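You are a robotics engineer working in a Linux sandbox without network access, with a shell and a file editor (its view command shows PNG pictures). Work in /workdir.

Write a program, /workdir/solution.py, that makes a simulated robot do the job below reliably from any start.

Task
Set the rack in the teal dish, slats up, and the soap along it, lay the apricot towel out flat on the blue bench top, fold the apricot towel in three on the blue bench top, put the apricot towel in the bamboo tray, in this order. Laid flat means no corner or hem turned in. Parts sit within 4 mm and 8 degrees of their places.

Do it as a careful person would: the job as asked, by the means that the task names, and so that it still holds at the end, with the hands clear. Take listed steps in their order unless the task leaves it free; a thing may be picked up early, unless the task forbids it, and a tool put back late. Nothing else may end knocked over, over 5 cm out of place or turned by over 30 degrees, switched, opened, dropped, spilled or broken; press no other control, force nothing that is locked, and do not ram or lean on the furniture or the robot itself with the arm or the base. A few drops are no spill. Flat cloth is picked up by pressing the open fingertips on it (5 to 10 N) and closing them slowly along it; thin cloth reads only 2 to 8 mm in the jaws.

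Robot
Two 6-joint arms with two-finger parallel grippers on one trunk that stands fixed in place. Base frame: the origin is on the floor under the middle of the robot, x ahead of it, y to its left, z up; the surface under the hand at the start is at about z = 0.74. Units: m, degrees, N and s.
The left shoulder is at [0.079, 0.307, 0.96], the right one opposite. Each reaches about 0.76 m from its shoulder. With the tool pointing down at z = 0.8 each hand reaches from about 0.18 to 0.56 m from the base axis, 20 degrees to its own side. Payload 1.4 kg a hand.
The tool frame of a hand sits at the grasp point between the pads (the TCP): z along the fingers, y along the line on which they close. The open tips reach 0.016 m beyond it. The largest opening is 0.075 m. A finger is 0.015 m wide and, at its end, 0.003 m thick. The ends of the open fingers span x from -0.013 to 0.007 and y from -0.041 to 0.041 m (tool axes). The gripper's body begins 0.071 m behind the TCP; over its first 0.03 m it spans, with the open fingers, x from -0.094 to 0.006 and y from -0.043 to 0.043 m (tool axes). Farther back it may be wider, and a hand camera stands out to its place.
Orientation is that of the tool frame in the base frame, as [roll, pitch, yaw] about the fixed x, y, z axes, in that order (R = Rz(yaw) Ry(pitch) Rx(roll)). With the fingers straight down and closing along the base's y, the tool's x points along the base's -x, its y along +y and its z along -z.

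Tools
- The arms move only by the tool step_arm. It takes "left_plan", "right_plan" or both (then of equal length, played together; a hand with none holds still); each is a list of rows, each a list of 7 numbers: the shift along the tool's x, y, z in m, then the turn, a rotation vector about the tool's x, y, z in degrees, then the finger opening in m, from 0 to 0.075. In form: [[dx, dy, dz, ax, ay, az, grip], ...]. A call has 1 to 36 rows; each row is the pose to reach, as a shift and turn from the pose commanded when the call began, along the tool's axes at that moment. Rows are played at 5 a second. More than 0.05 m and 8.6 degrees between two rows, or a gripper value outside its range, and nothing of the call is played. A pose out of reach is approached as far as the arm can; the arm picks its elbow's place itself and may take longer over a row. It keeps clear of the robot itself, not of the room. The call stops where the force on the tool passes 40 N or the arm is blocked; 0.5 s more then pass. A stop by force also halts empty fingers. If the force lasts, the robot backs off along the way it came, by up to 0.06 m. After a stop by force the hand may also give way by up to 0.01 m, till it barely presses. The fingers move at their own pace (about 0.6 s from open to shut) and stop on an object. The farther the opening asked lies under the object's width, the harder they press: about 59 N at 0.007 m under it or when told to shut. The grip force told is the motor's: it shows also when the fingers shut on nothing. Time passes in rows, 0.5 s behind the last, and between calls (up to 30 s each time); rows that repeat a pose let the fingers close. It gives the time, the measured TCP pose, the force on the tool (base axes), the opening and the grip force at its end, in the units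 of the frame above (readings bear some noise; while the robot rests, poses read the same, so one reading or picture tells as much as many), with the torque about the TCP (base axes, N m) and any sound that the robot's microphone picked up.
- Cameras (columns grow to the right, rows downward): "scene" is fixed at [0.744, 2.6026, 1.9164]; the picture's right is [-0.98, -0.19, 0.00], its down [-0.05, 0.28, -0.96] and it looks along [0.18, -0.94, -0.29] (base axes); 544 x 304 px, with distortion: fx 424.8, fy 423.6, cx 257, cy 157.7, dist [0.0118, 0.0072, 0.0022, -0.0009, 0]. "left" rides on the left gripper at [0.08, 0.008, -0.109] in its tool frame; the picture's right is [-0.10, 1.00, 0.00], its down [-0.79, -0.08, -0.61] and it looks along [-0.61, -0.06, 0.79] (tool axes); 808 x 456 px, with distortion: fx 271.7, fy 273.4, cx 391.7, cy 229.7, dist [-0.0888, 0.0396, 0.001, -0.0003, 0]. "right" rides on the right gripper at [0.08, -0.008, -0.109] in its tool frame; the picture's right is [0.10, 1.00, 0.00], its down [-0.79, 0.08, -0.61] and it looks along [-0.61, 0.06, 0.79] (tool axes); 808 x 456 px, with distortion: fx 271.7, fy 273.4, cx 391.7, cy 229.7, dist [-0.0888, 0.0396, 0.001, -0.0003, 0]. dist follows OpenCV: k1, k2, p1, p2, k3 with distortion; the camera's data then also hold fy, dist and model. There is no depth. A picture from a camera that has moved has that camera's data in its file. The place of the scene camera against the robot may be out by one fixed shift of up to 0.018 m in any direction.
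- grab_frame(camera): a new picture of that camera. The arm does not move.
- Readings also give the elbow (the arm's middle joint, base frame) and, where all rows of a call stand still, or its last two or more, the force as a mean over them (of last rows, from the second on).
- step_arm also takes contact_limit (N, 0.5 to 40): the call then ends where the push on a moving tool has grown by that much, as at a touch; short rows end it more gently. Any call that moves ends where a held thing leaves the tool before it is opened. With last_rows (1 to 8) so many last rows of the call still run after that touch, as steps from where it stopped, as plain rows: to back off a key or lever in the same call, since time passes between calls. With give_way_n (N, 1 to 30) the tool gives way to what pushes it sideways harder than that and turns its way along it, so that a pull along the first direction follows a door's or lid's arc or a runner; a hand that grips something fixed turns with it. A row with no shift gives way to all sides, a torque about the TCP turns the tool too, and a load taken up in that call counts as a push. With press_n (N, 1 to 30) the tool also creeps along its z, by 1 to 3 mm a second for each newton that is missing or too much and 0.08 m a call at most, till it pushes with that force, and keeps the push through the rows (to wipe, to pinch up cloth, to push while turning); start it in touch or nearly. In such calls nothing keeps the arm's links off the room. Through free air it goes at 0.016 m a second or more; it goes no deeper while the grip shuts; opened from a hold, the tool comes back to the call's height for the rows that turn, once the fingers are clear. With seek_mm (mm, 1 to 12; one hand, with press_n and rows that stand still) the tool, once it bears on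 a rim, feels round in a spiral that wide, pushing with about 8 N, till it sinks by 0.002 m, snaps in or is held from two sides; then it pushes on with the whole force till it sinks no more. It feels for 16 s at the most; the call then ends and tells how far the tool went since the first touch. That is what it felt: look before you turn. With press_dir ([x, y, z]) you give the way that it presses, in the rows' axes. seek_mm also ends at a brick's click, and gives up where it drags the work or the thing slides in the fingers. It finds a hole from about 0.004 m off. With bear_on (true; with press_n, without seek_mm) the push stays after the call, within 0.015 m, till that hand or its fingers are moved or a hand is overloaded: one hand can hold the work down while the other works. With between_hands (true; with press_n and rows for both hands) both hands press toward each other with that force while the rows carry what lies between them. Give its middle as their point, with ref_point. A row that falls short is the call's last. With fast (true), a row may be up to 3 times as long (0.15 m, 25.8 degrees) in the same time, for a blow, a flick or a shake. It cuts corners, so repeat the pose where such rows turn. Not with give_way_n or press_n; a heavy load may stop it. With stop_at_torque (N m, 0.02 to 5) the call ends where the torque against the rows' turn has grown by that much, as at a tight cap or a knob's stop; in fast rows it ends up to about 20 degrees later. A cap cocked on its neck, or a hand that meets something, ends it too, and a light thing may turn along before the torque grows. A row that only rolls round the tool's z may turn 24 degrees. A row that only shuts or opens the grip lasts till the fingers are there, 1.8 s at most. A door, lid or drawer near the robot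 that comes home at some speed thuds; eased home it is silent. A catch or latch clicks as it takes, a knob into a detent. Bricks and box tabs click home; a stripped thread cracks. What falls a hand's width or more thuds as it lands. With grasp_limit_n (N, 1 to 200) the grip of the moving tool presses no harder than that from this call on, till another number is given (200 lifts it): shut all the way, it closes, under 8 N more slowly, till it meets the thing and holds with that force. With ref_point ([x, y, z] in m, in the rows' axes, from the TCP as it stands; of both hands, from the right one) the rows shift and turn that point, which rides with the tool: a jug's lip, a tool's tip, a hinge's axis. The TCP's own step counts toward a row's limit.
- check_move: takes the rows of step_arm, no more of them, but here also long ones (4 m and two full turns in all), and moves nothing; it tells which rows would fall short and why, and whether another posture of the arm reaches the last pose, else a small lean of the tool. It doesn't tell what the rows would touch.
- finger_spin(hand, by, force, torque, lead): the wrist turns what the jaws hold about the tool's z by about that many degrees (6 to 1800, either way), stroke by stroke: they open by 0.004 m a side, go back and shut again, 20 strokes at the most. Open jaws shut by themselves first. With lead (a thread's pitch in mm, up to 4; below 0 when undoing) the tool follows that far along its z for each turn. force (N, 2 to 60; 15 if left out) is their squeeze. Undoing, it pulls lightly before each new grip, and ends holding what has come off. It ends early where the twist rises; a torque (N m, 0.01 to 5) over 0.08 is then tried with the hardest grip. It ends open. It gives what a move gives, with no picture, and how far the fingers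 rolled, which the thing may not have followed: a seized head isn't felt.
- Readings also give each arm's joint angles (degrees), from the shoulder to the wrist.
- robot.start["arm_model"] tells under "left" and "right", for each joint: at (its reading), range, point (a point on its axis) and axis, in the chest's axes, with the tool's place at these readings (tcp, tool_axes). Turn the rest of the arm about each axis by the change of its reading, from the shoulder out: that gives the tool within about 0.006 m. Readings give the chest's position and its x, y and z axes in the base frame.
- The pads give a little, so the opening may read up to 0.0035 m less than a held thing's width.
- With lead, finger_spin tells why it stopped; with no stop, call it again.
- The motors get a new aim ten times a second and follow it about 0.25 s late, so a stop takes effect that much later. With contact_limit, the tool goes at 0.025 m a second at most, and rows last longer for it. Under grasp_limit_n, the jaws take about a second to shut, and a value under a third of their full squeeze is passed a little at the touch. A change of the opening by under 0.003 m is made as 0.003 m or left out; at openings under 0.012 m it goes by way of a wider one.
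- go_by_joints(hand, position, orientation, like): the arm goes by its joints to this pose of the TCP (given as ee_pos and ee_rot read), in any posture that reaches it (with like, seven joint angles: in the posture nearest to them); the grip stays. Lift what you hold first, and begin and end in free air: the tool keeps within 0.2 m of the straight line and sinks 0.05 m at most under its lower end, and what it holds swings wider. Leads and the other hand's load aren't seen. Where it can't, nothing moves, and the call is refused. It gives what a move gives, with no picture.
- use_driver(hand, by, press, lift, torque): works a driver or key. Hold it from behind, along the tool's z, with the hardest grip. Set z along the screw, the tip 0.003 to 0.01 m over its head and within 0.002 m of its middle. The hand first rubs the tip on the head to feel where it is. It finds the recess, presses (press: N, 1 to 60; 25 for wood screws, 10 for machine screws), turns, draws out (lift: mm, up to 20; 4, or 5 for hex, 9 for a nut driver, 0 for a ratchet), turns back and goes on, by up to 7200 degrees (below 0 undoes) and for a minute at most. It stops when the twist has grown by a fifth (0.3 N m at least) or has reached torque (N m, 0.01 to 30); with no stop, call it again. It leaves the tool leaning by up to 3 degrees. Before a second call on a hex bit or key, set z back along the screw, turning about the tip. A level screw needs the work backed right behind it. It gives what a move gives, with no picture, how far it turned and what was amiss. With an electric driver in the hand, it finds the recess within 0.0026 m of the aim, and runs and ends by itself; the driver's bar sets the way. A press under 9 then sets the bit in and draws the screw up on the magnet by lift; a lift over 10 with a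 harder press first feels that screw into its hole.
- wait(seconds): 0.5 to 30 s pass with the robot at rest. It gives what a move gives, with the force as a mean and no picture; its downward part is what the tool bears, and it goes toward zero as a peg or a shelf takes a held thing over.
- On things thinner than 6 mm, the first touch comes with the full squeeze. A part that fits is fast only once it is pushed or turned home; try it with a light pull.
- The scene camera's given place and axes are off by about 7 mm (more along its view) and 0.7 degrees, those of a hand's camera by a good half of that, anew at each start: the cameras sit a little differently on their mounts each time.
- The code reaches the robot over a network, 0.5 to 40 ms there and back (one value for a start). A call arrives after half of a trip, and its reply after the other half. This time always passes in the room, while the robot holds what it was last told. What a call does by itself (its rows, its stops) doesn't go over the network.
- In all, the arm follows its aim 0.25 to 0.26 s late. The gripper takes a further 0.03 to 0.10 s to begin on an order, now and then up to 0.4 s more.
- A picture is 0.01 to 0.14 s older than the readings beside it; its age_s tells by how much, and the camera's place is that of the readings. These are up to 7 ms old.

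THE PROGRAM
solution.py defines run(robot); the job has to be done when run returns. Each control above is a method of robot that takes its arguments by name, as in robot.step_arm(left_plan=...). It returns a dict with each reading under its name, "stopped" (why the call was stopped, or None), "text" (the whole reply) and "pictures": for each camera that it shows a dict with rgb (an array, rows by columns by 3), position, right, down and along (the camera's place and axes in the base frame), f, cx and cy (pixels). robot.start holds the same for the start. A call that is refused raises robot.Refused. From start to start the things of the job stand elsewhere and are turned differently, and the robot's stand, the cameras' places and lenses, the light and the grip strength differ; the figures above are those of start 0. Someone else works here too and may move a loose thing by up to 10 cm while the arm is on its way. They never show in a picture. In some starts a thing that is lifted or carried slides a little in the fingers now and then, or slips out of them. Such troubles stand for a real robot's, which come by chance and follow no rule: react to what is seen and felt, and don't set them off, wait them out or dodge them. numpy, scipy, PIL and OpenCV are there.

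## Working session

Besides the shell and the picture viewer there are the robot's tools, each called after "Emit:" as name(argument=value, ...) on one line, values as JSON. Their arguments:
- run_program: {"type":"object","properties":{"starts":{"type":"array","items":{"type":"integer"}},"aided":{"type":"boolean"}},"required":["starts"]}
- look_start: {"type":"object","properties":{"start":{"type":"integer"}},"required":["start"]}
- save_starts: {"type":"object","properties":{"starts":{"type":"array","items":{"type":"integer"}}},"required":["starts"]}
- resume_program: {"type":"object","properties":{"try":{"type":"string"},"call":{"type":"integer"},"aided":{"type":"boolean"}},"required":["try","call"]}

Start 0 reads:
time_s: 0.0
left_ee_pos: [0.2925, 0.4113, 0.9985]
left_ee_rot: [179.4, -0.5, -179.8]
left_wrist_force: [0.9, 0.3, 0.7]
left_ft_torque: [-0.01, 0.06, -0.01]
left_gripper_width: 0.075
left_grasp_force: 0.0
left_joint angles: [-21.5, 5.9, 0.0, 94.2, 80.1, 90.7, -21.3]
left_elbow: [0.104, 0.317, 1.2229]
right_ee_pos: [0.3236, -0.2244, 1.0007]
right_ee_rot: [179.6, -0.1, 179.9]
right_wrist_force: [-0.1, -0.4, -1.1]
right_ft_torque: [-0.03, 0.02, -0.02]
right_gripper_width: 0.075
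right_grasp_force: 0.1
right_joint angles: [13.6, 9.9, 0.0, 89.1, 81.0, 89.6, 13.7]
right_elbow: [0.124, -0.2849, 1.22]
chest position: [-0.0, -0.0, 0.96]
chest axes: [[1.0, 0.0, 0.0], [0.0, 1.0, 0.0], [0.0, 0.0, 1.0]]
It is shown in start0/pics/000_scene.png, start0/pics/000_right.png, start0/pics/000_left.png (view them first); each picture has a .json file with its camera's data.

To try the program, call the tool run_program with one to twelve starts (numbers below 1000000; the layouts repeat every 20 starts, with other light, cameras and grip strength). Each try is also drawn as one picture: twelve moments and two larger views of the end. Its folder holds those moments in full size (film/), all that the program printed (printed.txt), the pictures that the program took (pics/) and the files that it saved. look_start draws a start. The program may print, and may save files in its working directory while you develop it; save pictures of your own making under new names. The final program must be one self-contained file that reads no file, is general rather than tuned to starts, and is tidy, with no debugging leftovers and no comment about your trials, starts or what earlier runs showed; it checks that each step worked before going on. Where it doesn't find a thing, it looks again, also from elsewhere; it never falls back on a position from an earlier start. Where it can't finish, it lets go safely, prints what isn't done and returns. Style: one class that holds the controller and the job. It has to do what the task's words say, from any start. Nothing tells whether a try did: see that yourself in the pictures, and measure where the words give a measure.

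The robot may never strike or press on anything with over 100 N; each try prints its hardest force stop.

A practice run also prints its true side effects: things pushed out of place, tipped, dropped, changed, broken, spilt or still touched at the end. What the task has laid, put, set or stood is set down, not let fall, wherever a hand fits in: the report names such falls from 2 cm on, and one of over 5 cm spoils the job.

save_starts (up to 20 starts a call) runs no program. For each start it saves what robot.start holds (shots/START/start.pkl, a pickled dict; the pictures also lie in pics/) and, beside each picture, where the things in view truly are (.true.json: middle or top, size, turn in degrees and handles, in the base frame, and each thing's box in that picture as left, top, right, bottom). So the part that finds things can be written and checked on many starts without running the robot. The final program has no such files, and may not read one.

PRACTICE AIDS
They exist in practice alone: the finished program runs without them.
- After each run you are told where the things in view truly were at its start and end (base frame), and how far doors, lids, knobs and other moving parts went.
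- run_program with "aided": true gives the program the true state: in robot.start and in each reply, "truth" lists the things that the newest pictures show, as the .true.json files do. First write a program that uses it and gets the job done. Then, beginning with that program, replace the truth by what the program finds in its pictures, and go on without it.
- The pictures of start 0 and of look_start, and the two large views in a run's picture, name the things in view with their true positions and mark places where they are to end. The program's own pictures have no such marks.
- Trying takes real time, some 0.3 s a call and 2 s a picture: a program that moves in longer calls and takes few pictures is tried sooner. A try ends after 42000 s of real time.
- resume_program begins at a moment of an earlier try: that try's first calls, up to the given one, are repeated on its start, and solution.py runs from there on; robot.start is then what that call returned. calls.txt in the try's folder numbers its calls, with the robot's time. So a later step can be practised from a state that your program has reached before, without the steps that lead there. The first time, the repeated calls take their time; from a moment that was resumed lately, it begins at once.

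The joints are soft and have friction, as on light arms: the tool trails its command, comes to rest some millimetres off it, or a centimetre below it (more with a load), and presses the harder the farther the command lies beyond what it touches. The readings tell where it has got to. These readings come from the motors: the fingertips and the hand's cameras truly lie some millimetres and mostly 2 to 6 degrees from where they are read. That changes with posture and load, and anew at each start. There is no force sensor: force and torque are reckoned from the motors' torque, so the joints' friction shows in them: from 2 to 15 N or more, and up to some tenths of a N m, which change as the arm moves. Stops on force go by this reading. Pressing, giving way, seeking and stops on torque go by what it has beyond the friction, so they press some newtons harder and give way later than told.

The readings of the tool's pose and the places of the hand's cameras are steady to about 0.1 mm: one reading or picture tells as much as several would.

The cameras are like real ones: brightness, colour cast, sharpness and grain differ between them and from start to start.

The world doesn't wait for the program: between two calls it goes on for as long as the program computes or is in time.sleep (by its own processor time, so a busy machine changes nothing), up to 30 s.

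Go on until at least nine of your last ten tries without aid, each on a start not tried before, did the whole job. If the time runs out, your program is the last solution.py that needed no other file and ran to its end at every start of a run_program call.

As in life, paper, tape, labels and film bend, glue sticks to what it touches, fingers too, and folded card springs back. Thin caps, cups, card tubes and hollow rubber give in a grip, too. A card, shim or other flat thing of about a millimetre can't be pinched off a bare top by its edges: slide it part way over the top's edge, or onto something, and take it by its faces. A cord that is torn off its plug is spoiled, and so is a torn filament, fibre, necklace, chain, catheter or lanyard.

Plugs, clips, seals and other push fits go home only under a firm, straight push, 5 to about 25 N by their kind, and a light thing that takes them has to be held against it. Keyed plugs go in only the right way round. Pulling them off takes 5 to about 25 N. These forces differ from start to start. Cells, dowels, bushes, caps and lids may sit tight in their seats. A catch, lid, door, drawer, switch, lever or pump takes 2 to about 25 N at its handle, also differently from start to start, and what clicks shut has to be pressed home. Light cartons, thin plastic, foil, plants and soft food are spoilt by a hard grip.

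```bash
cd /workdir; ls -laR . | head -50; nproc; free -g; python3 -V; cat start0/pics/*.json
```

```text
.:
total 16
drwxr-xr-x  4 agent agent 4096 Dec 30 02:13 .
drwxr-xr-x 22 root  root  4096 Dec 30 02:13 ..
drwxr-xr-x  2 agent agent 4096 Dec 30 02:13 pics
drwxr-xr-x  3 agent agent 4096 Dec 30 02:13 start0

./pics:
total 8
drwxr-xr-x 2 agent agent 4096 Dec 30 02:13 .
drwxr-xr-x 4 agent agent 4096 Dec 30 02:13 ..

./start0:
total 12
drwxr-xr-x 3 agent agent 4096 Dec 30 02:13 .
drwxr-xr-x 4 agent agent 4096 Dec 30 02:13 ..
drwxr-xr-x 2 agent agent 4096 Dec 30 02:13 pics

./start0/pics:
total 1360
drwxr-xr-x 2 agent agent   4096 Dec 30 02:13 .
drwxr-xr-x 3 agent agent   4096 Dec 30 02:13 ..
-rw-r--r-- 1 agent agent    276 Jan  1  1970 000_left.json
-rw-r--r-- 1 agent agent 563011 Jan  1  1970 000_left.png
-rw-r--r-- 1 agent agent    275 Jan  1  1970 000_right.json
-rw-r--r-- 1 agent agent 519988 Jan  1  1970 000_right.png
-rw-r--r-- 1 agent agent    273 Jan  1  1970 000_scene.json
-rw-r--r-- 1 agent agent 283798 Jan  1  1970 000_scene.png
2
               total        used        free      shared  buff/cache   available
Mem:               3           0           3           0           0           3
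Swap:              0           0           0
Python 3.13.15
{"position": [0.2139, 0.4167, 1.1087], "right": [0.0949, 0.9954, 0.0075], "down": [0.7921, -0.0801, 0.6052], "along": [0.603, -0.0515, -0.7961], "f": 271.7, "cx": 391.7, "cy": 229.7, "fy": 273.4, "dist": [-0.0888, 0.0396, 0.001, -0.0003, 0], "model": "radial", "age_s": 0.018}{"position": [0.2445, -0.2321, 1.1099], "right": [-0.0947, 0.9955, 0.0051], "down": [0.7878, 0.0718, 0.6118], "along": [0.6086, 0.0619, -0.791], "f": 271.7, "cx": 391.7, "cy": 229.7, "fy": 273.4, "dist": [-0.0888, 0.0396, 0.001, -0.0003, 0], "model": "radial", "age_s": 0.04}{"position": [0.744, 2.6026, 1.9164], "right": [-0.982, -0.1891, 0.0], "down": [-0.054, 0.2805, -0.9583], "along": [0.1812, -0.941, -0.2856], "f": 424.8, "cx": 257.0, "cy": 157.7, "fy": 423.6, "dist": [0.0118, 0.0072, 0.0022, -0.0009, 0], "model": "radial", "age_s": 0.035}
```

View /workdir/start0/pics/000_scene.png

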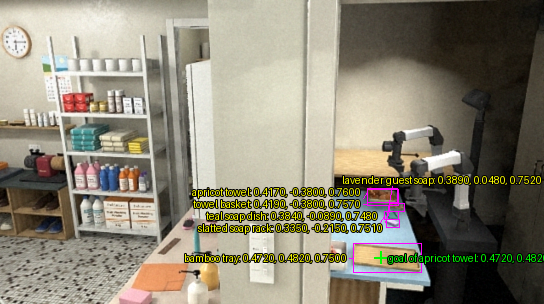

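View /workdir/start0/pics/000_left.png

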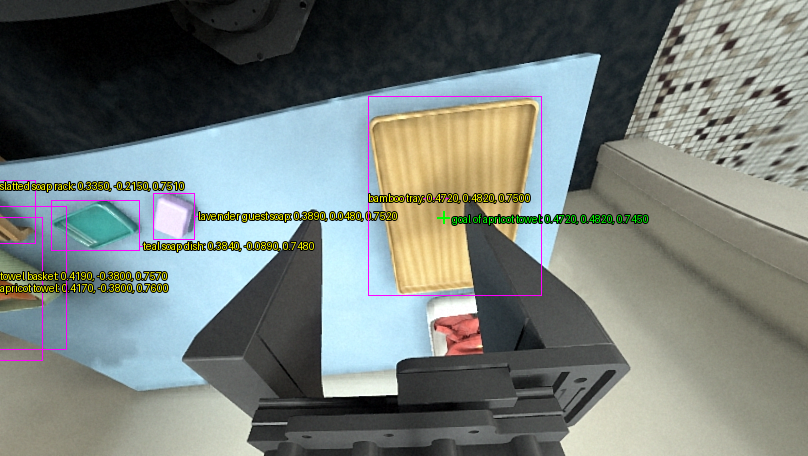

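View /workdir/start0/pics/000_right.png

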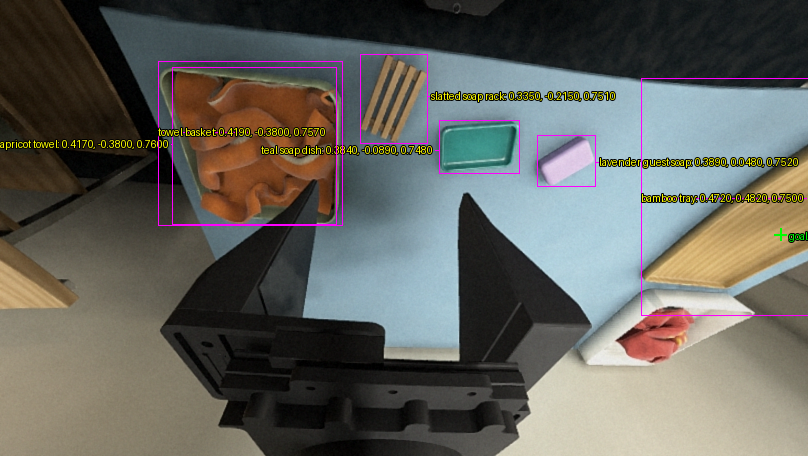

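Emit:
save_starts(starts=[0,1,2,3,4,5,6,7,8,9,10,11,12,13,14,15,16,17,18,19])

```text
shots/0: start.pkl, pics/000_scene.true.json, pics/000_right.true.json, pics/000_left.true.json
shots/1: start.pkl, pics/000_scene.true.json, pics/000_right.true.json, pics/000_left.true.json
shots/2: start.pkl, pics/000_scene.true.json, pics/000_right.true.json, pics/000_left.true.json
shots/3: start.pkl, pics/000_scene.true.json, pics/000_right.true.json, pics/000_left.true.json
shots/4: start.pkl, pics/000_scene.true.json, pics/000_right.true.json, pics/000_left.true.json
shots/5: start.pkl, pics/000_scene.true.json, pics/000_right.true.json, pics/000_left.true.json
shots/6: start.pkl, pics/000_scene.true.json, pics/000_right.true.json, pics/000_left.true.json
shots/7: start.pkl, pics/000_scene.true.json, pics/000_right.true.json, pics/000_left.true.json
shots/8: start.pkl, pics/000_scene.true.json, pics/000_right.true.json, pics/000_left.true.json
shots/9: start.pkl, pics/000_scene.true.json, pics/000_right.true.json, pics/000_left.true.json
shots/10: start.pkl, pics/000_scene.true.json, pics/000_right.true.json, pics/000_left.true.json
shots/11: start.pkl, pics/000_scene.true.json, pics/000_right.true.json, pics/000_left.true.json
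shots/12: start.pkl, pics/000_scene.true.json, pics/000_right.true.json, pics/000_left.true.json
shots/13: start.pkl, pics/000_scene.true.json, pics/000_right.true.json, pics/000_left.true.json
shots/14: start.pkl, pics/000_scene.true.json, pics/000_right.true.json, pics/000_left.true.json
shots/15: start.pkl, pics/000_scene.true.json, pics/000_right.true.json, pics/000_left.true.json
shots/16: start.pkl, pics/000_scene.true.json, pics/000_right.true.json, pics/000_left.true.json
shots/17: start.pkl, pics/000_scene.true.json, pics/000_right.true.json, pics/000_left.true.json
shots/18: start.pkl, pics/000_scene.true.json, pics/000_right.true.json, pics/000_left.true.json
shots/19: start.pkl, pics/000_scene.true.json, pics/000_right.true.json, pics/000_left.true.json
```

```bash
cd /workdir; ls shots shots/0 shots/0/pics; cat shots/0/pics/000_right.true.json; echo; cat shots/0/pics/000_left.true.json; echo; python3 -c "
import pickle
d=pickle.load(open('shots/0/start.pkl','rb'))
for k,v in d.items():
    if k=='pictures':
        for c,p in v.items(): print(c,{a:(b.shape if hasattr(b,'shape') and b.ndim>1 else b) for a,b in p.items()})
    else: print(k,':',v)
"
```

```text
shots:
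0
1
10
11
12
13
14
15
16
17
18
19
2
3
4
5
6
7
8
9

shots/0:
pics
start.pkl

shots/0/pics:
000_left.json
000_left.png
000_left.true.json
000_right.json
000_right.png
000_right.true.json
000_scene.json
000_scene.png
000_scene.true.json
{"time_s": 0.0, "things": [{"name": "teal soap dish", "centre": [0.384, -0.089, 0.748], "size": [0.104, 0.064, 0.016], "yaw": 101.0, "tilt": 0, "foot_top_z": [0.74, 0.756], "box": [439, 120, 519, 173]}, {"name": "slatted soap rack", "centre": [0.335, -0.215, 0.751], "size": [0.09, 0.05, 0.022], "yaw": -17.0, "tilt": 0, "foot_top_z": [0.74, 0.762], "box": [360, 54, 427, 143]}, {"name": "lavender guest soap", "centre": [0.389, 0.048, 0.752], "size": [0.07, 0.044, 0.024], "yaw": -44.0, "tilt": 0, "foot_top_z": [0.74, 0.764], "box": [537, 135, 595, 186]}, {"name": "apricot towel", "centre": [0.417, -0.38, 0.76], "corners": [[0.322, -0.463, 0.747], [0.506, -0.472, 0.75], [0.511, -0.29, 0.747], [0.327, -0.283, 0.769]], "top_z": 0.796, "own_corners": [[0.327, -0.283, 0.769], [0.322, -0.463, 0.747], [0.497, -0.479, 0.782], [0.511, -0.29, 0.747]], "lies_open": 0.31, "box": [172, 67, 336, 224]}, {"name": "blue bench top", "top": [0.628, 0.07, 0.74], "size": [1.186, 0.69], "yaw": -90.0}, {"name": "guest tray", "top": [0.472, 0.482, 0.745], "size": [0.2, 0.32], "yaw": -92.0}, {"name": "towel basket", "centre": [0.419, -0.38, 0.757], "size": [0.2, 0.2, 0.035], "yaw": -92.0, "tilt": 0, "foot_top_z": [0.74, 0.775], "box": [158, 61, 342, 225]}, {"name": "bamboo tray", "centre": [0.472, 0.482, 0.75], "size": [0.21, 0.33, 0.02], "yaw": -92.0, "tilt": 0, "foot_top_z": [0.74, 0.76], "box": [641, 78, 1189, 315]}]}
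{"time_s": 0.0, "things": [{"name": "teal soap dish", "centre": [0.384, -0.089, 0.748], "size": [0.104, 0.064, 0.016], "yaw": 101.0, "tilt": 0, "foot_top_z": [0.74, 0.756], "box": [51, 200, 139, 250]}, {"name": "slatted soap rack", "centre": [0.335, -0.215, 0.751], "size": [0.09, 0.05, 0.022], "yaw": -17.0, "tilt": 0, "foot_top_z": [0.74, 0.762], "box": [-115, 180, 35, 243]}, {"name": "lavender guest soap", "centre": [0.389, 0.048, 0.752], "size": [0.07, 0.044, 0.024], "yaw": -44.0, "tilt": 0, "foot_top_z": [0.74, 0.764], "box": [153, 193, 194, 239]}, {"name": "apricot towel", "centre": [0.417, -0.38, 0.76], "corners": [[0.322, -0.463, 0.747], [0.506, -0.472, 0.75], [0.511, -0.29, 0.747], [0.327, -0.283, 0.769]], "top_z": 0.796, "own_corners": [[0.327, -0.283, 0.769], [0.322, -0.463, 0.747], [0.497, -0.479, 0.782], [0.511, -0.29, 0.747]], "lies_open": 0.31, "box": [-394, 217, 42, 360]}, {"name": "blue bench top", "top": [0.628, 0.07, 0.74], "size": [1.186, 0.69], "yaw": -90.0}, {"name": "guest tray", "top": [0.472, 0.482, 0.745], "size": [0.2, 0.32], "yaw": -92.0}, {"name": "towel basket", "centre": [0.419, -0.38, 0.757], "size": [0.2, 0.2, 0.035], "yaw": -92.0, "tilt": 0, "foot_top_z": [0.74, 0.775], "box": [-399, 206, 66, 349]}, {"name": "bamboo tray", "centre": [0.472, 0.482, 0.75], "size": [0.21, 0.33, 0.02], "yaw": -92.0, "tilt": 0, "foot_top_z": [0.74, 0.76], "box": [368, 96, 541, 295]}]}
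stopped : None
text : time_s: 0.0
left_ee_pos: [0.2925, 0.4113, 0.9985]
left_ee_rot: [179.4, -0.5, -179.8]
left_wrist_force: [0.9, 0.3, 0.7]
left_ft_torque: [-0.01, 0.06, -0.01]
left_gripper_width: 0.075
left_grasp_force: 0.0
left_joint angles: [-21.5, 5.9, 0.0, 94.2, 80.1, 90.7, -21.3]
left_elbow: [0.104, 0.317, 1.2229]
right_ee_pos: [0.3236, -0.2244, 1.0007]
right_ee_rot: [179.6, -0.1, 179.9]
right_wrist_force: [-0.1, -0.4, -1.1]
right_ft_torque: [-0.03, 0.02, -0.02]
right_gripper_width: 0.075
right_grasp_force: 0.1
right_joint angles: [13.6, 9.9, 0.0, 89.1, 81.0, 89.6, 13.7]
right_elbow: [0.124, -0.2849, 1.22]
chest position: [-0.0, -0.0, 0.96]
chest axes: [[1.0, 0.0, 0.0], [0.0, 1.0, 0.0], [0.0, 0.0, 1.0]]
time_s : 0.0
left_ee_pos : [0.2925, 0.4113, 0.9985]
left_ee_rot : [179.4, -0.5, -179.8]
left_wrist_force : [0.9, 0.3, 0.7]
left_ft_torque : [-0.01, 0.06, -0.01]
left_gripper_width : 0.075
left_grasp_force : 0.0
left_joint angles : [-21.5, 5.9, 0.0, 94.2, 80.1, 90.7, -21.3]
left_elbow : [0.104, 0.317, 1.2229]
right_ee_pos : [0.3236, -0.2244, 1.0007]
right_ee_rot : [179.6, -0.1, 179.9]
right_wrist_force : [-0.1, -0.4, -1.1]
right_ft_torque : [-0.03, 0.02, -0.02]
right_gripper_width : 0.075
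right_grasp_force : 0.1
right_joint angles : [13.6, 9.9, 0.0, 89.1, 81.0, 89.6, 13.7]
right_elbow : [0.124, -0.2849, 1.22]
chest position : [-0.0, -0.0, 0.96]
chest axes : [[1.0, 0.0, 0.0], [0.0, 1.0, 0.0], [0.0, 0.0, 1.0]]
scene {'position': array([0.744 , 2.6026, 1.9164]), 'right': array([-0.982 , -0.1891,  0.    ]), 'down': array([-0.054 ,  0.2805, -0.9583]), 'along': array([ 0.1812, -0.941 , -0.2856]), 'f': 424.8, 'cx': 257.0, 'cy': 157.7, 'fy': 423.6, 'dist': array([ 0.0118,  0.0072,  0.0022, -0.0009,  0.    ]), 'model': 'radial', 'age_s': 0.035, 'rgb': (304, 544, 3)}
right {'position': array([ 0.2445, -0.2321,  1.1099]), 'right': array([-0.0947,  0.9955,  0.0051]), 'down': array([0.7878, 0.0718, 0.6118]), 'along': array([ 0.6086,  0.0619, -0.791 ]), 'f': 271.7, 'cx': 391.7, 'cy': 229.7, 'fy': 273.4, 'dist': array([-0.0888,  0.0396,  0.001 , -0.0003,  0.    ]), 'model': 'radial', 'age_s': 0.04, 'rgb': (456, 808, 3)}
left {'position': array([0.2139, 0.4167, 1.1087]), 'right': array([0.0949, 0.9954, 0.0075]), 'down': array([ 0.7921, -0.0801,  0.6052]), 'along': array([ 0.603 , -0.0515, -0.7961]), 'f': 271.7, 'cx': 391.7, 'cy': 229.7, 'fy': 273.4, 'dist': array([-0.0888,  0.0396,  0.001 , -0.0003,  0.    ]), 'model': 'radial', 'age_s': 0.018, 'rgb': (456, 808, 3)}
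arm_model : {'left': {'at': [-21.52, 5.94, 0.0, 94.25, 80.06, 90.75, -21.31], 'range': [[-148.0, 173.0], [-88.0, 118.0], [0.0, 0.0], [2.0, 175.0], [-88.0, 88.0], [2.0, 178.0], [-118.0, 118.0]], 'point': [[0.06, 0.3, -0.0409], [0.0786, 0.3073, 0.0], [0.0786, 0.3073, 0.0], [0.104, 0.3173, 0.2626], [0.3382, 0.4097, 0.2783], [0.3747, 0.4241, 0.2041], [0.3376, 0.41, 0.169]], 'axis': [[0.0, 0.0, -1.0], [-0.3669, 0.9303, 0.0], [0.0, 0.0, 0.0], [-0.3669, 0.9303, 0.0], [-0.3669, 0.9303, 0.0], [0.9303, 0.3669, -0.0044], [0.0089, -0.0105, 0.9999]], 'slides': [False, False, False, False, False, False, False], 'tcp': [0.2925, 0.4112, 0.0384], 'tool_axes': [[-1.0, -0.0038, 0.0088], [-0.0037, 0.9999, 0.0105], [-0.0089, 0.0105, -0.9999]]}, 'right': {'at': [13.58, 9.93, 0.0, 89.1, 81.0, 89.57, 13.67], 'range': [[-148.0, 173.0], [-88.0, 118.0], [0.0, 0.0], [2.0, 175.0], [-88.0, 88.0], [2.0, 178.0], [-118.0, 118.0]], 'point': [[0.06, -0.3, -0.0409], [0.0794, -0.2953, 0.0], [0.0794, -0.2953, 0.0], [0.1237, -0.2846, 0.26], [0.368, -0.2256, 0.2809], [0.4064, -0.2163, 0.2068], [0.3679, -0.2253, 0.1716]], 'axis': [[0.0, 0.0, 1.0], [-0.2348, 0.972, 0.0], [0.0, 0.0, 0.0], [-0.2348, 0.972, 0.0], [-0.2348, 0.972, 0.0], [-0.972, -0.2348, 0.0004], [-0.0022, 0.0072, -1.0]], 'slides': [False, False, False, False, False, False, False], 'tcp': [0.3236, -0.2243, 0.0407], 'tool_axes': [[-1.0, 0.0015, 0.0022], [0.0016, 1.0, 0.0072], [-0.0022, 0.0072, -1.0]]}}
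```

```bash
cd /workdir; cat > /tmp/t.py <<'E'
import pickle, json, numpy as np
from PIL import Image
for s in range(20):
    th={}
    for c in ['scene','left','right']:
        for t in json.load(open(f'shots/{s}/pics/000_{c}.true.json'))['things']:
            th[t['name']]=t
    d=pickle.load(open(f'shots/{s}/start.pkl','rb'))
    print('==',s,d['left_ee_pos'],d['right_ee_pos'],d['chest position'], d['pictures']['scene']['position'], d['pictures']['left']['f'])
    for n,t in th.items():
        t=dict(t); t.pop('box',None); t.pop('name'); t.pop('corners',None)
        print('   ',n,t)
E
python3 /tmp/t.py
cat > /tmp/m.py <<'E'
from PIL import Image
import pickle
for k in range(4):
    im=Image.new('RGB',(808*2+400,456*5*1),'white')
    for i in range(5):
        s=k*5+i
        d=pickle.load(open(f'/workdir/shots/{s}/start.pkl','rb'))
        im.paste(Image.fromarray(d['pictures']['right']['rgb']),(0,456*i))
        im.paste(Image.fromarray(d['pictures']['left']['rgb']),(808,456*i))
        im.paste(Image.fromarray(d['pictures']['scene']['rgb']).resize((400,224)),(1616,456*i))
    im.save(f'/tmp/sheet{k}.png')
E
python3 /tmp/m.py
```

```text
== 0 [0.2925, 0.4113, 0.9985] [0.3236, -0.2244, 1.0007] [-0.0, -0.0, 0.96] [0.744  2.6026 1.9164] 271.7
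    teal soap dish {'centre': [0.384, -0.089, 0.748], 'size': [0.104, 0.064, 0.016], 'yaw': 101.0, 'tilt': 0, 'foot_top_z': [0.74, 0.756]}
    slatted soap rack {'centre': [0.335, -0.215, 0.751], 'size': [0.09, 0.05, 0.022], 'yaw': -17.0, 'tilt': 0, 'foot_top_z': [0.74, 0.762]}
    lavender guest soap {'centre': [0.389, 0.048, 0.752], 'size': [0.07, 0.044, 0.024], 'yaw': -44.0, 'tilt': 0, 'foot_top_z': [0.74, 0.764]}
    apricot towel {'centre': [0.417, -0.38, 0.76], 'top_z': 0.796, 'own_corners': [[0.327, -0.283, 0.769], [0.322, -0.463, 0.747], [0.497, -0.479, 0.782], [0.511, -0.29, 0.747]], 'lies_open': 0.31}
    blue bench top {'top': [0.628, 0.07, 0.74], 'size': [1.186, 0.69], 'yaw': -90.0}
    guest tray {'top': [0.472, 0.482, 0.745], 'size': [0.2, 0.32], 'yaw': -92.0}
    towel basket {'centre': [0.419, -0.38, 0.757], 'size': [0.2, 0.2, 0.035], 'yaw': -92.0, 'tilt': 0, 'foot_top_z': [0.74, 0.775]}
    bamboo tray {'centre': [0.472, 0.482, 0.75], 'size': [0.21, 0.33, 0.02], 'yaw': -92.0, 'tilt': 0, 'foot_top_z': [0.74, 0.76]}
== 1 [0.2587, 0.0831, 1.0011] [0.3114, -0.1177, 1.0007] [0.0001, 0.0, 0.96] [0.8966 3.2469 2.1888] 271.7
    teal soap dish {'centre': [0.316, -0.018, 0.748], 'size': [0.104, 0.064, 0.016], 'yaw': 171.0, 'tilt': 0, 'foot_top_z': [0.74, 0.756]}
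    slatted soap rack {'centre': [0.295, -0.156, 0.751], 'size': [0.09, 0.05, 0.022], 'yaw': -178.0, 'tilt': 0, 'foot_top_z': [0.74, 0.762]}
    lavender guest soap {'centre': [0.297, 0.134, 0.752], 'size': [0.07, 0.044, 0.024], 'yaw': -1.0, 'tilt': 0, 'foot_top_z': [0.74, 0.764]}
    apricot towel {'centre': [0.466, -0.281, 0.76], 'top_z': 0.796, 'own_corners': [[0.366, -0.196, 0.769], [0.382, -0.375, 0.747], [0.558, -0.37, 0.782], [0.549, -0.18, 0.747]], 'lies_open': 0.31}
    blue bench top {'top': [0.578, 0.17, 0.74], 'size': [1.186, 0.69], 'yaw': -90.0}
    guest tray {'top': [0.433, 0.551, 0.745], 'size': [0.2, 0.32], 'yaw': -94.0}
    towel basket {'centre': [0.468, -0.281, 0.757], 'size': [0.2, 0.2, 0.035], 'yaw': -85.0, 'tilt': 0, 'foot_top_z': [0.74, 0.775]}
== 2 [0.2732, 0.0098, 1.0026] [0.3313, -0.2995, 1.0009] [-0.0001, -0.0001, 0.96] [0.4111 3.0401 2.0374] 271.7
    teal soap dish {'centre': [0.275, -0.086, 0.748], 'size': [0.104, 0.064, 0.016], 'yaw': -85.0, 'tilt': 0, 'foot_top_z': [0.74, 0.756]}
    slatted soap rack {'centre': [0.271, -0.209, 0.751], 'size': [0.09, 0.05, 0.022], 'yaw': -92.0, 'tilt': 0, 'foot_top_z': [0.74, 0.762]}
    lavender guest soap {'centre': [0.29, 0.054, 0.752], 'size': [0.07, 0.044, 0.024], 'yaw': 110.0, 'tilt': 0, 'foot_top_z': [0.74, 0.764]}
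    apricot towel {'centre': [0.328, -0.382, 0.76], 'top_z': 0.796, 'own_corners': [[0.225, -0.3, 0.769], [0.247, -0.479, 0.747], [0.423, -0.468, 0.782], [0.408, -0.279, 0.747]], 'lies_open': 0.31}
    blue bench top {'top': [0.528, 0.07, 0.74], 'size': [1.186, 0.69], 'yaw': -90.0}
    guest tray {'top': [0.37, 0.478, 0.745], 'size': [0.2, 0.32], 'yaw': -85.0}
    towel basket {'centre': [0.33, -0.382, 0.757], 'size': [0.2, 0.2, 0.035], 'yaw': -83.0, 'tilt': 0, 'foot_top_z': [0.74, 0.775]}
== 3 [0.3212, 0.0966, 0.9575] [0.3541, -0.1733, 0.9575] [0.0001, 0.0001, 0.9601] [0.1957 2.9576 2.1486] 271.7
    teal soap dish {'centre': [0.348, -0.039, 0.748], 'size': [0.104, 0.064, 0.016], 'yaw': 94.0, 'tilt': 0, 'foot_top_z': [0.74, 0.756]}
    slatted soap rack {'centre': [0.32, -0.168, 0.751], 'size': [0.09, 0.05, 0.022], 'yaw': -91.0, 'tilt': 0, 'foot_top_z': [0.74, 0.762]}
    lavender guest soap {'centre': [0.328, 0.106, 0.752], 'size': [0.07, 0.044, 0.024], 'yaw': 91.0, 'tilt': 0, 'foot_top_z': [0.74, 0.764]}
    apricot towel {'centre': [0.43, -0.345, 0.76], 'top_z': 0.796, 'own_corners': [[0.351, -0.239, 0.769], [0.327, -0.418, 0.747], [0.5, -0.452, 0.782], [0.533, -0.265, 0.747]], 'lies_open': 0.31}
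    blue bench top {'top': [0.578, 0.12, 0.74], 'size': [1.186, 0.69], 'yaw': -90.0}
    guest tray {'top': [0.423, 0.463, 0.745], 'size': [0.2, 0.32], 'yaw': -94.0}
    towel basket {'centre': [0.432, -0.345, 0.757], 'size': [0.2, 0.2, 0.035], 'yaw': -98.0, 'tilt': 0, 'foot_top_z': [0.74, 0.775]}
    bamboo tray {'centre': [0.423, 0.463, 0.75], 'size': [0.21, 0.33, 0.02], 'yaw': -94.0, 'tilt': 0, 'foot_top_z': [0.74, 0.76]}
== 4 [0.3063, 0.3023, 1.0009] [0.3145, -0.2819, 1.001] [0.0002, -0.0, 0.9601] [0.565  2.0901 1.8903] 271.7
    teal soap dish {'centre': [0.328, -0.144, 0.748], 'size': [0.104, 0.064, 0.016], 'yaw': 9.0, 'tilt': 0, 'foot_top_z': [0.74, 0.756]}
    slatted soap rack {'centre': [0.308, -0.255, 0.751], 'size': [0.09, 0.05, 0.022], 'yaw': -71.0, 'tilt': 0, 'foot_top_z': [0.74, 0.762]}
    lavender guest soap {'centre': [0.298, -0.041, 0.752], 'size': [0.07, 0.044, 0.024], 'yaw': 63.0, 'tilt': 0, 'foot_top_z': [0.74, 0.764]}
    apricot towel {'centre': [0.363, -0.432, 0.76], 'top_z': 0.796, 'own_corners': [[0.274, -0.334, 0.769], [0.267, -0.515, 0.747], [0.443, -0.531, 0.782], [0.457, -0.342, 0.747]], 'lies_open': 0.31}
    blue bench top {'top': [0.578, 0.02, 0.74], 'size': [1.186, 0.69], 'yaw': -90.0}
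    guest tray {'top': [0.419, 0.403, 0.745], 'size': [0.2, 0.32], 'yaw': -95.0}
    bamboo tray {'centre': [0.419, 0.403, 0.75], 'size': [0.21, 0.33, 0.02], 'yaw': -95.0, 'tilt': 0, 'foot_top_z': [0.74, 0.76]}
    towel basket {'centre': [0.365, -0.432, 0.757], 'size': [0.2, 0.2, 0.035], 'yaw': -92.0, 'tilt': 0, 'foot_top_z': [0.74, 0.775]}
== 5 [0.2658, 0.4578, 1.0147] [0.3137, -0.1115, 0.9566] [-0.0, -0.0001, 0.96] [-0.2295  3.4886  1.9079] 271.7
    teal soap dish {'centre': [0.446, 0.018, 0.748], 'size': [0.104, 0.064, 0.016], 'yaw': -78.0, 'tilt': 0, 'foot_top_z': [0.74, 0.756]}
    slatted soap rack {'centre': [0.386, -0.11, 0.751], 'size': [0.09, 0.05, 0.022], 'yaw': -95.0, 'tilt': 0, 'foot_top_z': [0.74, 0.762]}
    lavender guest soap {'centre': [0.418, 0.133, 0.752], 'size': [0.07, 0.044, 0.024], 'yaw': -7.0, 'tilt': 0, 'foot_top_z': [0.74, 0.764]}
    apricot towel {'centre': [0.573, -0.253, 0.76], 'top_z': 0.796, 'own_corners': [[0.508, -0.139, 0.769], [0.462, -0.313, 0.747], [0.629, -0.368, 0.782], [0.685, -0.186, 0.747]], 'lies_open': 0.31}
    blue bench top {'top': [0.678, 0.17, 0.74], 'size': [1.186, 0.69], 'yaw': -90.0}
    guest tray {'top': [0.528, 0.512, 0.745], 'size': [0.2, 0.32], 'yaw': -97.0}
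    towel basket {'centre': [0.575, -0.253, 0.757], 'size': [0.2, 0.2, 0.035], 'yaw': -105.0, 'tilt': 0, 'foot_top_z': [0.74, 0.775]}
    bamboo tray {'centre': [0.528, 0.512, 0.75], 'size': [0.21, 0.33, 0.02], 'yaw': -97.0, 'tilt': 0, 'foot_top_z': [0.74, 0.76]}
== 6 [0.3075, 0.3809, 0.9974] [0.3023, -0.2983, 1.0009] [0.0002, -0.0, 0.96] [0.0334 0.0024 1.4666] 271.7
    teal soap dish {'centre': [0.337, -0.116, 0.748], 'size': [0.104, 0.064, 0.016], 'yaw': 12.0, 'tilt': 0, 'foot_top_z': [0.74, 0.756]}
    slatted soap rack {'centre': [0.307, -0.271, 0.751], 'size': [0.09, 0.05, 0.022], 'yaw': -137.0, 'tilt': 0, 'foot_top_z': [0.74, 0.762]}
    lavender guest soap {'centre': [0.303, 0.044, 0.752], 'size': [0.07, 0.044, 0.024], 'yaw': 62.0, 'tilt': 0, 'foot_top_z': [0.74, 0.764]}
    apricot towel {'centre': [0.512, -0.345, 0.76], 'top_z': 0.796, 'own_corners': [[0.381, -0.328, 0.769], [0.493, -0.469, 0.747], [0.637, -0.369, 0.782], [0.526, -0.215, 0.747]], 'lies_open': 0.32}
    blue bench top {'top': [0.578, 0.02, 0.74], 'size': [1.186, 0.69], 'yaw': -90.0}
    guest tray {'top': [0.435, 0.388, 0.745], 'size': [0.2, 0.32], 'yaw': -89.0}
    bamboo tray {'centre': [0.435, 0.388, 0.75], 'size': [0.21, 0.33, 0.02], 'yaw': -89.0, 'tilt': 0, 'foot_top_z': [0.74, 0.76]}
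    towel basket {'centre': [0.513, -0.343, 0.757], 'size': [0.2, 0.2, 0.035], 'yaw': -52.0, 'tilt': 0, 'foot_top_z': [0.74, 0.775]}
== 7 [0.31, 0.1282, 0.9567] [0.3432, -0.1889, 0.9563] [0.0001, 0.0001, 0.9599] [1.0276 3.2419 1.9472] 271.7
    teal soap dish {'centre': [0.423, -0.034, 0.748], 'size': [0.104, 0.064, 0.016], 'yaw': -88.0, 'tilt': 0, 'foot_top_z': [0.74, 0.756]}
    slatted soap rack {'centre': [0.422, -0.153, 0.751], 'size': [0.09, 0.05, 0.022], 'yaw': 151.0, 'tilt': 0, 'foot_top_z': [0.74, 0.762]}
    lavender guest soap {'centre': [0.438, 0.134, 0.752], 'size': [0.07, 0.044, 0.024], 'yaw': 132.0, 'tilt': 0, 'foot_top_z': [0.74, 0.764]}
    apricot towel {'centre': [0.521, -0.329, 0.76], 'top_z': 0.796, 'own_corners': [[0.439, -0.226, 0.769], [0.42, -0.405, 0.747], [0.593, -0.435, 0.782], [0.622, -0.247, 0.747]], 'lies_open': 0.31}
    blue bench top {'top': [0.678, 0.12, 0.74], 'size': [1.186, 0.69], 'yaw': -90.0}
    guest tray {'top': [0.542, 0.451, 0.745], 'size': [0.2, 0.32], 'yaw': -90.0}
    towel basket {'centre': [0.523, -0.33, 0.757], 'size': [0.2, 0.2, 0.035], 'yaw': -96.0, 'tilt': 0, 'foot_top_z': [0.74, 0.775]}
    bamboo tray {'centre': [0.542, 0.451, 0.75], 'size': [0.21, 0.33, 0.02], 'yaw': -90.0, 'tilt': 0, 'foot_top_z': [0.74, 0.76]}
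== 8 [0.3013, 0.3931, 0.9545] [0.2454, -0.5953, 0.9575] [-0.0, -0.0002, 0.96] [0.7201 3.0272 2.1514] 271.7
    teal soap dish {'centre': [0.404, -0.127, 0.748], 'size': [0.104, 0.064, 0.016], 'yaw': -80.0, 'tilt': 0, 'foot_top_z': [0.74, 0.756]}
    slatted soap rack {'centre': [0.401, -0.27, 0.751], 'size': [0.09, 0.05, 0.022], 'yaw': -75.0, 'tilt': 0, 'foot_top_z': [0.74, 0.762]}
    lavender guest soap {'centre': [0.417, 0.038, 0.752], 'size': [0.07, 0.044, 0.024], 'yaw': -66.0, 'tilt': 0, 'foot_top_z': [0.74, 0.764]}
    apricot towel {'centre': [0.505, -0.445, 0.76], 'top_z': 0.796, 'own_corners': [[0.408, -0.356, 0.769], [0.418, -0.536, 0.747], [0.594, -0.537, 0.782], [0.592, -0.347, 0.747]], 'lies_open': 0.3}
    blue bench top {'top': [0.678, 0.02, 0.74], 'size': [1.186, 0.69], 'yaw': -90.0}
    guest tray {'top': [0.53, 0.359, 0.745], 'size': [0.2, 0.32], 'yaw': -86.0}
    bamboo tray {'centre': [0.53, 0.359, 0.75], 'size': [0.21, 0.33, 0.02], 'yaw': -86.0, 'tilt': 0, 'foot_top_z': [0.74, 0.76]}
    towel basket {'centre': [0.507, -0.445, 0.757], 'size': [0.2, 0.2, 0.035], 'yaw': -87.0, 'tilt': 0, 'foot_top_z': [0.74, 0.775]}
== 9 [0.3062, 0.3838, 0.9561] [0.2651, -0.2908, 1.006] [-0.0002, 0.0002, 0.9599] [ 0.0394 -0.006   1.4726] 271.7
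    teal soap dish {'centre': [0.348, -0.137, 0.748], 'size': [0.104, 0.064, 0.016], 'yaw': -114.0, 'tilt': 0, 'foot_top_z': [0.74, 0.756]}
    slatted soap rack {'centre': [0.359, -0.252, 0.751], 'size': [0.09, 0.05, 0.022], 'yaw': -176.0, 'tilt': 0, 'foot_top_z': [0.74, 0.762]}
    lavender guest soap {'centre': [0.352, 0.005, 0.752], 'size': [0.07, 0.044, 0.024], 'yaw': 97.0, 'tilt': 0, 'foot_top_z': [0.74, 0.764]}
    apricot towel {'centre': [0.42, -0.433, 0.76], 'top_z': 0.796, 'own_corners': [[0.351, -0.321, 0.769], [0.311, -0.497, 0.747], [0.479, -0.546, 0.782], [0.53, -0.363, 0.747]], 'lies_open': 0.31}
    blue bench top {'top': [0.628, 0.02, 0.74], 'size': [1.186, 0.69], 'yaw': -90.0}
    guest tray {'top': [0.474, 0.36, 0.745], 'size': [0.2, 0.32], 'yaw': -98.0}
    bamboo tray {'centre': [0.474, 0.36, 0.75], 'size': [0.21, 0.33, 0.02], 'yaw': -98.0, 'tilt': 0, 'foot_top_z': [0.74, 0.76]}
    towel basket {'centre': [0.422, -0.434, 0.757], 'size': [0.2, 0.2, 0.035], 'yaw': -103.0, 'tilt': 0, 'foot_top_z': [0.74, 0.775]}
== 10 [0.3156, 0.1069, 0.9864] [0.3548, -0.1725, 0.9577] [0.0, -0.0, 0.9601] [0.478  1.6779 2.0675] 271.7
    teal soap dish {'centre': [0.379, -0.026, 0.748], 'size': [0.104, 0.064, 0.016], 'yaw': -168.0, 'tilt': 0, 'foot_top_z': [0.74, 0.756]}
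    slatted soap rack {'centre': [0.371, -0.13, 0.751], 'size': [0.09, 0.05, 0.022], 'yaw': -88.0, 'tilt': 0, 'foot_top_z': [0.74, 0.762]}
    lavender guest soap {'centre': [0.331, 0.102, 0.752], 'size': [0.07, 0.044, 0.024], 'yaw': 20.0, 'tilt': 0, 'foot_top_z': [0.74, 0.764]}
    apricot towel {'centre': [0.414, -0.331, 0.76], 'top_z': 0.796, 'own_corners': [[0.314, -0.246, 0.769], [0.331, -0.426, 0.747], [0.506, -0.42, 0.782], [0.497, -0.23, 0.747]], 'lies_open': 0.31}
    blue bench top {'top': [0.628, 0.12, 0.74], 'size': [1.186, 0.69], 'yaw': -90.0}
    guest tray {'top': [0.465, 0.474, 0.745], 'size': [0.2, 0.32], 'yaw': -88.0}
    towel basket {'centre': [0.416, -0.331, 0.757], 'size': [0.2, 0.2, 0.035], 'yaw': -85.0, 'tilt': 0, 'foot_top_z': [0.74, 0.775]}
== 11 [0.3022, 0.1379, 1.0014] [0.2523, -0.1061, 1.0274] [0.0001, -0.0, 0.96] [0.8577 3.3421 1.8213] 271.7
    teal soap dish {'centre': [0.431, 0.084, 0.748], 'size': [0.104, 0.064, 0.016], 'yaw': 41.0, 'tilt': 0, 'foot_top_z': [0.74, 0.756]}
    slatted soap rack {'centre': [0.416, -0.059, 0.751], 'size': [0.09, 0.05, 0.022], 'yaw': 56.0, 'tilt': 0, 'foot_top_z': [0.74, 0.762]}
    lavender guest soap {'centre': [0.392, 0.199, 0.752], 'size': [0.07, 0.044, 0.024], 'yaw': 64.0, 'tilt': 0, 'foot_top_z': [0.74, 0.764]}
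    apricot towel {'centre': [0.481, -0.249, 0.76], 'top_z': 0.796, 'own_corners': [[0.397, -0.148, 0.769], [0.382, -0.328, 0.747], [0.556, -0.353, 0.782], [0.58, -0.164, 0.747]], 'lies_open': 0.31}
    blue bench top {'top': [0.678, 0.22, 0.74], 'size': [1.186, 0.69], 'yaw': -90.0}
    guest tray {'top': [0.532, 0.622, 0.745], 'size': [0.2, 0.32], 'yaw': -89.0}
    towel basket {'centre': [0.483, -0.25, 0.757], 'size': [0.2, 0.2, 0.035], 'yaw': -95.0, 'tilt': 0, 'foot_top_z': [0.74, 0.775]}
== 12 [0.3084, 0.122, 0.9998] [0.2972, -0.1502, 1.0009] [-0.0, 0.0001, 0.9599] [0.671  2.1672 2.116 ] 271.7
    teal soap dish {'centre': [0.344, -0.023, 0.748], 'size': [0.104, 0.064, 0.016], 'yaw': -26.0, 'tilt': 0, 'foot_top_z': [0.74, 0.756]}
    slatted soap rack {'centre': [0.303, -0.146, 0.751], 'size': [0.09, 0.05, 0.022], 'yaw': -63.0, 'tilt': 0, 'foot_top_z': [0.74, 0.762]}
    lavender guest soap {'centre': [0.313, 0.091, 0.752], 'size': [0.07, 0.044, 0.024], 'yaw': -64.0, 'tilt': 0, 'foot_top_z': [0.74, 0.764]}
    apricot towel {'centre': [0.378, -0.333, 0.76], 'top_z': 0.796, 'own_corners': [[0.297, -0.229, 0.769], [0.276, -0.408, 0.747], [0.449, -0.438, 0.782], [0.479, -0.251, 0.747]], 'lies_open': 0.31}
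    blue bench top {'top': [0.578, 0.12, 0.74], 'size': [1.186, 0.69], 'yaw': -90.0}
    guest tray {'top': [0.426, 0.503, 0.745], 'size': [0.2, 0.32], 'yaw': -85.0}
    towel basket {'centre': [0.38, -0.333, 0.757], 'size': [0.2, 0.2, 0.035], 'yaw': -97.0, 'tilt': 0, 'foot_top_z': [0.74, 0.775]}
== 13 [0.3083, 0.1269, 0.958] [0.3135, -0.1067, 0.9576] [-0.0, 0.0001, 0.96] [0.8163 2.2295 2.1536] 271.7
    teal soap dish {'centre': [0.446, 0.017, 0.748], 'size': [0.104, 0.064, 0.016], 'yaw': -115.0, 'tilt': 0, 'foot_top_z': [0.74, 0.756]}
    slatted soap rack {'centre': [0.422, -0.111, 0.751], 'size': [0.09, 0.05, 0.022], 'yaw': -101.0, 'tilt': 0, 'foot_top_z': [0.74, 0.762]}
    lavender guest soap {'centre': [0.403, 0.165, 0.752], 'size': [0.07, 0.044, 0.024], 'yaw': 28.0, 'tilt': 0, 'foot_top_z': [0.74, 0.764]}
    apricot towel {'centre': [0.517, -0.284, 0.76], 'top_z': 0.796, 'own_corners': [[0.433, -0.182, 0.769], [0.418, -0.362, 0.747], [0.592, -0.387, 0.782], [0.616, -0.199, 0.747]], 'lies_open': 0.32}
    blue bench top {'top': [0.678, 0.17, 0.74], 'size': [1.186, 0.69], 'yaw': -90.0}
    guest tray {'top': [0.511, 0.501, 0.745], 'size': [0.2, 0.32], 'yaw': -89.0}
    towel basket {'centre': [0.519, -0.284, 0.757], 'size': [0.2, 0.2, 0.035], 'yaw': -95.0, 'tilt': 0, 'foot_top_z': [0.74, 0.775]}
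== 14 [0.2742, 0.0056, 1.0022] [0.3147, -0.2413, 1.001] [-0.0001, 0.0001, 0.96] [0.6807 3.1226 2.1896] 271.7
    teal soap dish {'centre': [0.28, -0.088, 0.748], 'size': [0.104, 0.064, 0.016], 'yaw': 174.0, 'tilt': 0, 'foot_top_z': [0.74, 0.756]}
    slatted soap rack {'centre': [0.262, -0.233, 0.751], 'size': [0.09, 0.05, 0.022], 'yaw': -97.0, 'tilt': 0, 'foot_top_z': [0.74, 0.762]}
    lavender guest soap {'centre': [0.215, 0.04, 0.752], 'size': [0.07, 0.044, 0.024], 'yaw': 75.0, 'tilt': 0, 'foot_top_z': [0.74, 0.764]}
    apricot towel {'centre': [0.415, -0.284, 0.76], 'top_z': 0.796, 'own_corners': [[0.314, -0.199, 0.769], [0.332, -0.379, 0.747], [0.508, -0.372, 0.782], [0.497, -0.182, 0.747]], 'lies_open': 0.31}
    blue bench top {'top': [0.528, 0.07, 0.74], 'size': [1.186, 0.69], 'yaw': -90.0}
    guest tray {'top': [0.379, 0.476, 0.745], 'size': [0.2, 0.32], 'yaw': -95.0}
    towel basket {'centre': [0.417, -0.284, 0.757], 'size': [0.2, 0.2, 0.035], 'yaw': -84.0, 'tilt': 0, 'foot_top_z': [0.74, 0.775]}
== 15 [0.2708, 0.0396, 1.0015] [0.2933, -0.263, 1.0004] [0.0001, -0.0002, 0.9599] [0.8207 2.1202 2.0214] 271.7
    teal soap dish {'centre': [0.446, -0.112, 0.748], 'size': [0.104, 0.064, 0.016], 'yaw': -163.0, 'tilt': 0, 'foot_top_z': [0.74, 0.756]}
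    slatted soap rack {'centre': [0.419, -0.249, 0.751], 'size': [0.09, 0.05, 0.022], 'yaw': -66.0, 'tilt': 0, 'foot_top_z': [0.74, 0.762]}
    lavender guest soap {'centre': [0.4, -0.003, 0.752], 'size': [0.07, 0.044, 0.024], 'yaw': -18.0, 'tilt': 0, 'foot_top_z': [0.74, 0.764]}
    apricot towel {'centre': [0.479, -0.44, 0.76], 'top_z': 0.796, 'own_corners': [[0.387, -0.346, 0.769], [0.387, -0.526, 0.747], [0.563, -0.537, 0.782], [0.571, -0.347, 0.747]], 'lies_open': 0.31}
    blue bench top {'top': [0.678, 0.02, 0.74], 'size': [1.186, 0.69], 'yaw': -90.0}
    guest tray {'top': [0.523, 0.386, 0.745], 'size': [0.2, 0.32], 'yaw': -86.0}
    towel basket {'centre': [0.481, -0.44, 0.757], 'size': [0.2, 0.2, 0.035], 'yaw': -90.0, 'tilt': 0, 'foot_top_z': [0.74, 0.775]}
== 16 [0.2622, 0.4665, 0.9994] [0.263, -0.4595, 0.9989] [-0.0001, -0.0, 0.96] [0.7289 3.213  1.9781] 271.7
    teal soap dish {'centre': [0.425, 0.071, 0.748], 'size': [0.104, 0.064, 0.016], 'yaw': -166.0, 'tilt': 0, 'foot_top_z': [0.74, 0.756]}
    slatted soap rack {'centre': [0.421, -0.135, 0.751], 'size': [0.09, 0.05, 0.022], 'yaw': 114.0, 'tilt': 0, 'foot_top_z': [0.74, 0.762]}
    lavender guest soap {'centre': [0.422, 0.183, 0.752], 'size': [0.07, 0.044, 0.024], 'yaw': -92.0, 'tilt': 0, 'foot_top_z': [0.74, 0.764]}
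    apricot towel {'centre': [0.594, -0.266, 0.76], 'top_z': 0.796, 'own_corners': [[0.485, -0.192, 0.769], [0.521, -0.369, 0.747], [0.696, -0.344, 0.782], [0.665, -0.156, 0.747]], 'lies_open': 0.31}
    blue bench top {'top': [0.678, 0.17, 0.74], 'size': [1.186, 0.69], 'yaw': -90.0}
    guest tray {'top': [0.515, 0.531, 0.745], 'size': [0.2, 0.32], 'yaw': -93.0}
    bamboo tray {'centre': [0.515, 0.531, 0.75], 'size': [0.21, 0.33, 0.02], 'yaw': -93.0, 'tilt': 0, 'foot_top_z': [0.74, 0.76]}
== 17 [0.3181, 0.1047, 0.9781] [0.3741, -0.2567, 0.9576] [0.0001, -0.0002, 0.9601] [0.572  2.1385 2.0219] 271.7
    teal soap dish {'centre': [0.353, -0.065, 0.748], 'size': [0.104, 0.064, 0.016], 'yaw': -102.0, 'tilt': 0, 'foot_top_z': [0.74, 0.756]}
    slatted soap rack {'centre': [0.368, -0.199, 0.751], 'size': [0.09, 0.05, 0.022], 'yaw': 0.0, 'tilt': 0, 'foot_top_z': [0.74, 0.762]}
    lavender guest soap {'centre': [0.386, 0.113, 0.752], 'size': [0.07, 0.044, 0.024], 'yaw': 160.0, 'tilt': 0, 'foot_top_z': [0.74, 0.764]}
    apricot towel {'centre': [0.534, -0.303, 0.76], 'top_z': 0.796, 'own_corners': [[0.446, -0.205, 0.769], [0.438, -0.385, 0.747], [0.613, -0.403, 0.782], [0.629, -0.214, 0.747]], 'lies_open': 0.31}
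    blue bench top {'top': [0.628, 0.12, 0.74], 'size': [1.186, 0.69], 'yaw': -90.0}
    guest tray {'top': [0.472, 0.47, 0.745], 'size': [0.2, 0.32], 'yaw': -96.0}
    towel basket {'centre': [0.536, -0.303, 0.757], 'size': [0.2, 0.2, 0.035], 'yaw': -93.0, 'tilt': 0, 'foot_top_z': [0.74, 0.775]}
== 18 [0.2688, 0.0403, 1.0004] [0.3181, -0.232, 1.0311] [-0.0, -0.0001, 0.96] [1.0677 3.1295 2.107 ] 271.7
    teal soap dish {'centre': [0.359, -0.096, 0.748], 'size': [0.104, 0.064, 0.016], 'yaw': -111.0, 'tilt': 0, 'foot_top_z': [0.74, 0.756]}
    slatted soap rack {'centre': [0.371, -0.255, 0.751], 'size': [0.09, 0.05, 0.022], 'yaw': -87.0, 'tilt': 0, 'foot_top_z': [0.74, 0.762]}
    lavender guest soap {'centre': [0.378, 0.049, 0.752], 'size': [0.07, 0.044, 0.024], 'yaw': -96.0, 'tilt': 0, 'foot_top_z': [0.74, 0.764]}
    apricot towel {'centre': [0.545, -0.362, 0.76], 'top_z': 0.796, 'own_corners': [[0.434, -0.291, 0.769], [0.474, -0.466, 0.747], [0.648, -0.437, 0.782], [0.613, -0.25, 0.747]], 'lies_open': 0.31}
    blue bench top {'top': [0.628, 0.02, 0.74], 'size': [1.186, 0.69], 'yaw': -90.0}
    guest tray {'top': [0.477, 0.397, 0.745], 'size': [0.2, 0.32], 'yaw': -95.0}
    towel basket {'centre': [0.547, -0.361, 0.757], 'size': [0.2, 0.2, 0.035], 'yaw': -77.0, 'tilt': 0, 'foot_top_z': [0.74, 0.775]}
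== 19 [0.26, 0.4625, 0.999] [0.3069, -0.1398, 1.0041] [0.0002, -0.0, 0.9601] [0.5434 1.7793 1.8072] 271.7
    teal soap dish {'centre': [0.436, 0.048, 0.748], 'size': [0.104, 0.064, 0.016], 'yaw': -112.0, 'tilt': 0, 'foot_top_z': [0.74, 0.756]}
    slatted soap rack {'centre': [0.41, -0.111, 0.751], 'size': [0.09, 0.05, 0.022], 'yaw': 78.0, 'tilt': 0, 'foot_top_z': [0.74, 0.762]}
    lavender guest soap {'centre': [0.439, 0.161, 0.752], 'size': [0.07, 0.044, 0.024], 'yaw': 177.0, 'tilt': 0, 'foot_top_z': [0.74, 0.764]}
    apricot towel {'centre': [0.48, -0.293, 0.76], 'top_z': 0.796, 'own_corners': [[0.378, -0.211, 0.769], [0.399, -0.39, 0.747], [0.575, -0.38, 0.782], [0.56, -0.19, 0.747]], 'lies_open': 0.31}
    blue bench top {'top': [0.678, 0.17, 0.74], 'size': [1.186, 0.69], 'yaw': -90.0}
    guest tray {'top': [0.535, 0.554, 0.745], 'size': [0.2, 0.32], 'yaw': -86.0}
    towel basket {'centre': [0.482, -0.293, 0.757], 'size': [0.2, 0.2, 0.035], 'yaw': -83.0, 'tilt': 0, 'foot_top_z': [0.74, 0.775]}
    bamboo tray {'centre': [0.535, 0.554, 0.75], 'size': [0.21, 0.33, 0.02], 'yaw': -86.0, 'tilt': 0, 'foot_top_z': [0.74, 0.76]}
```

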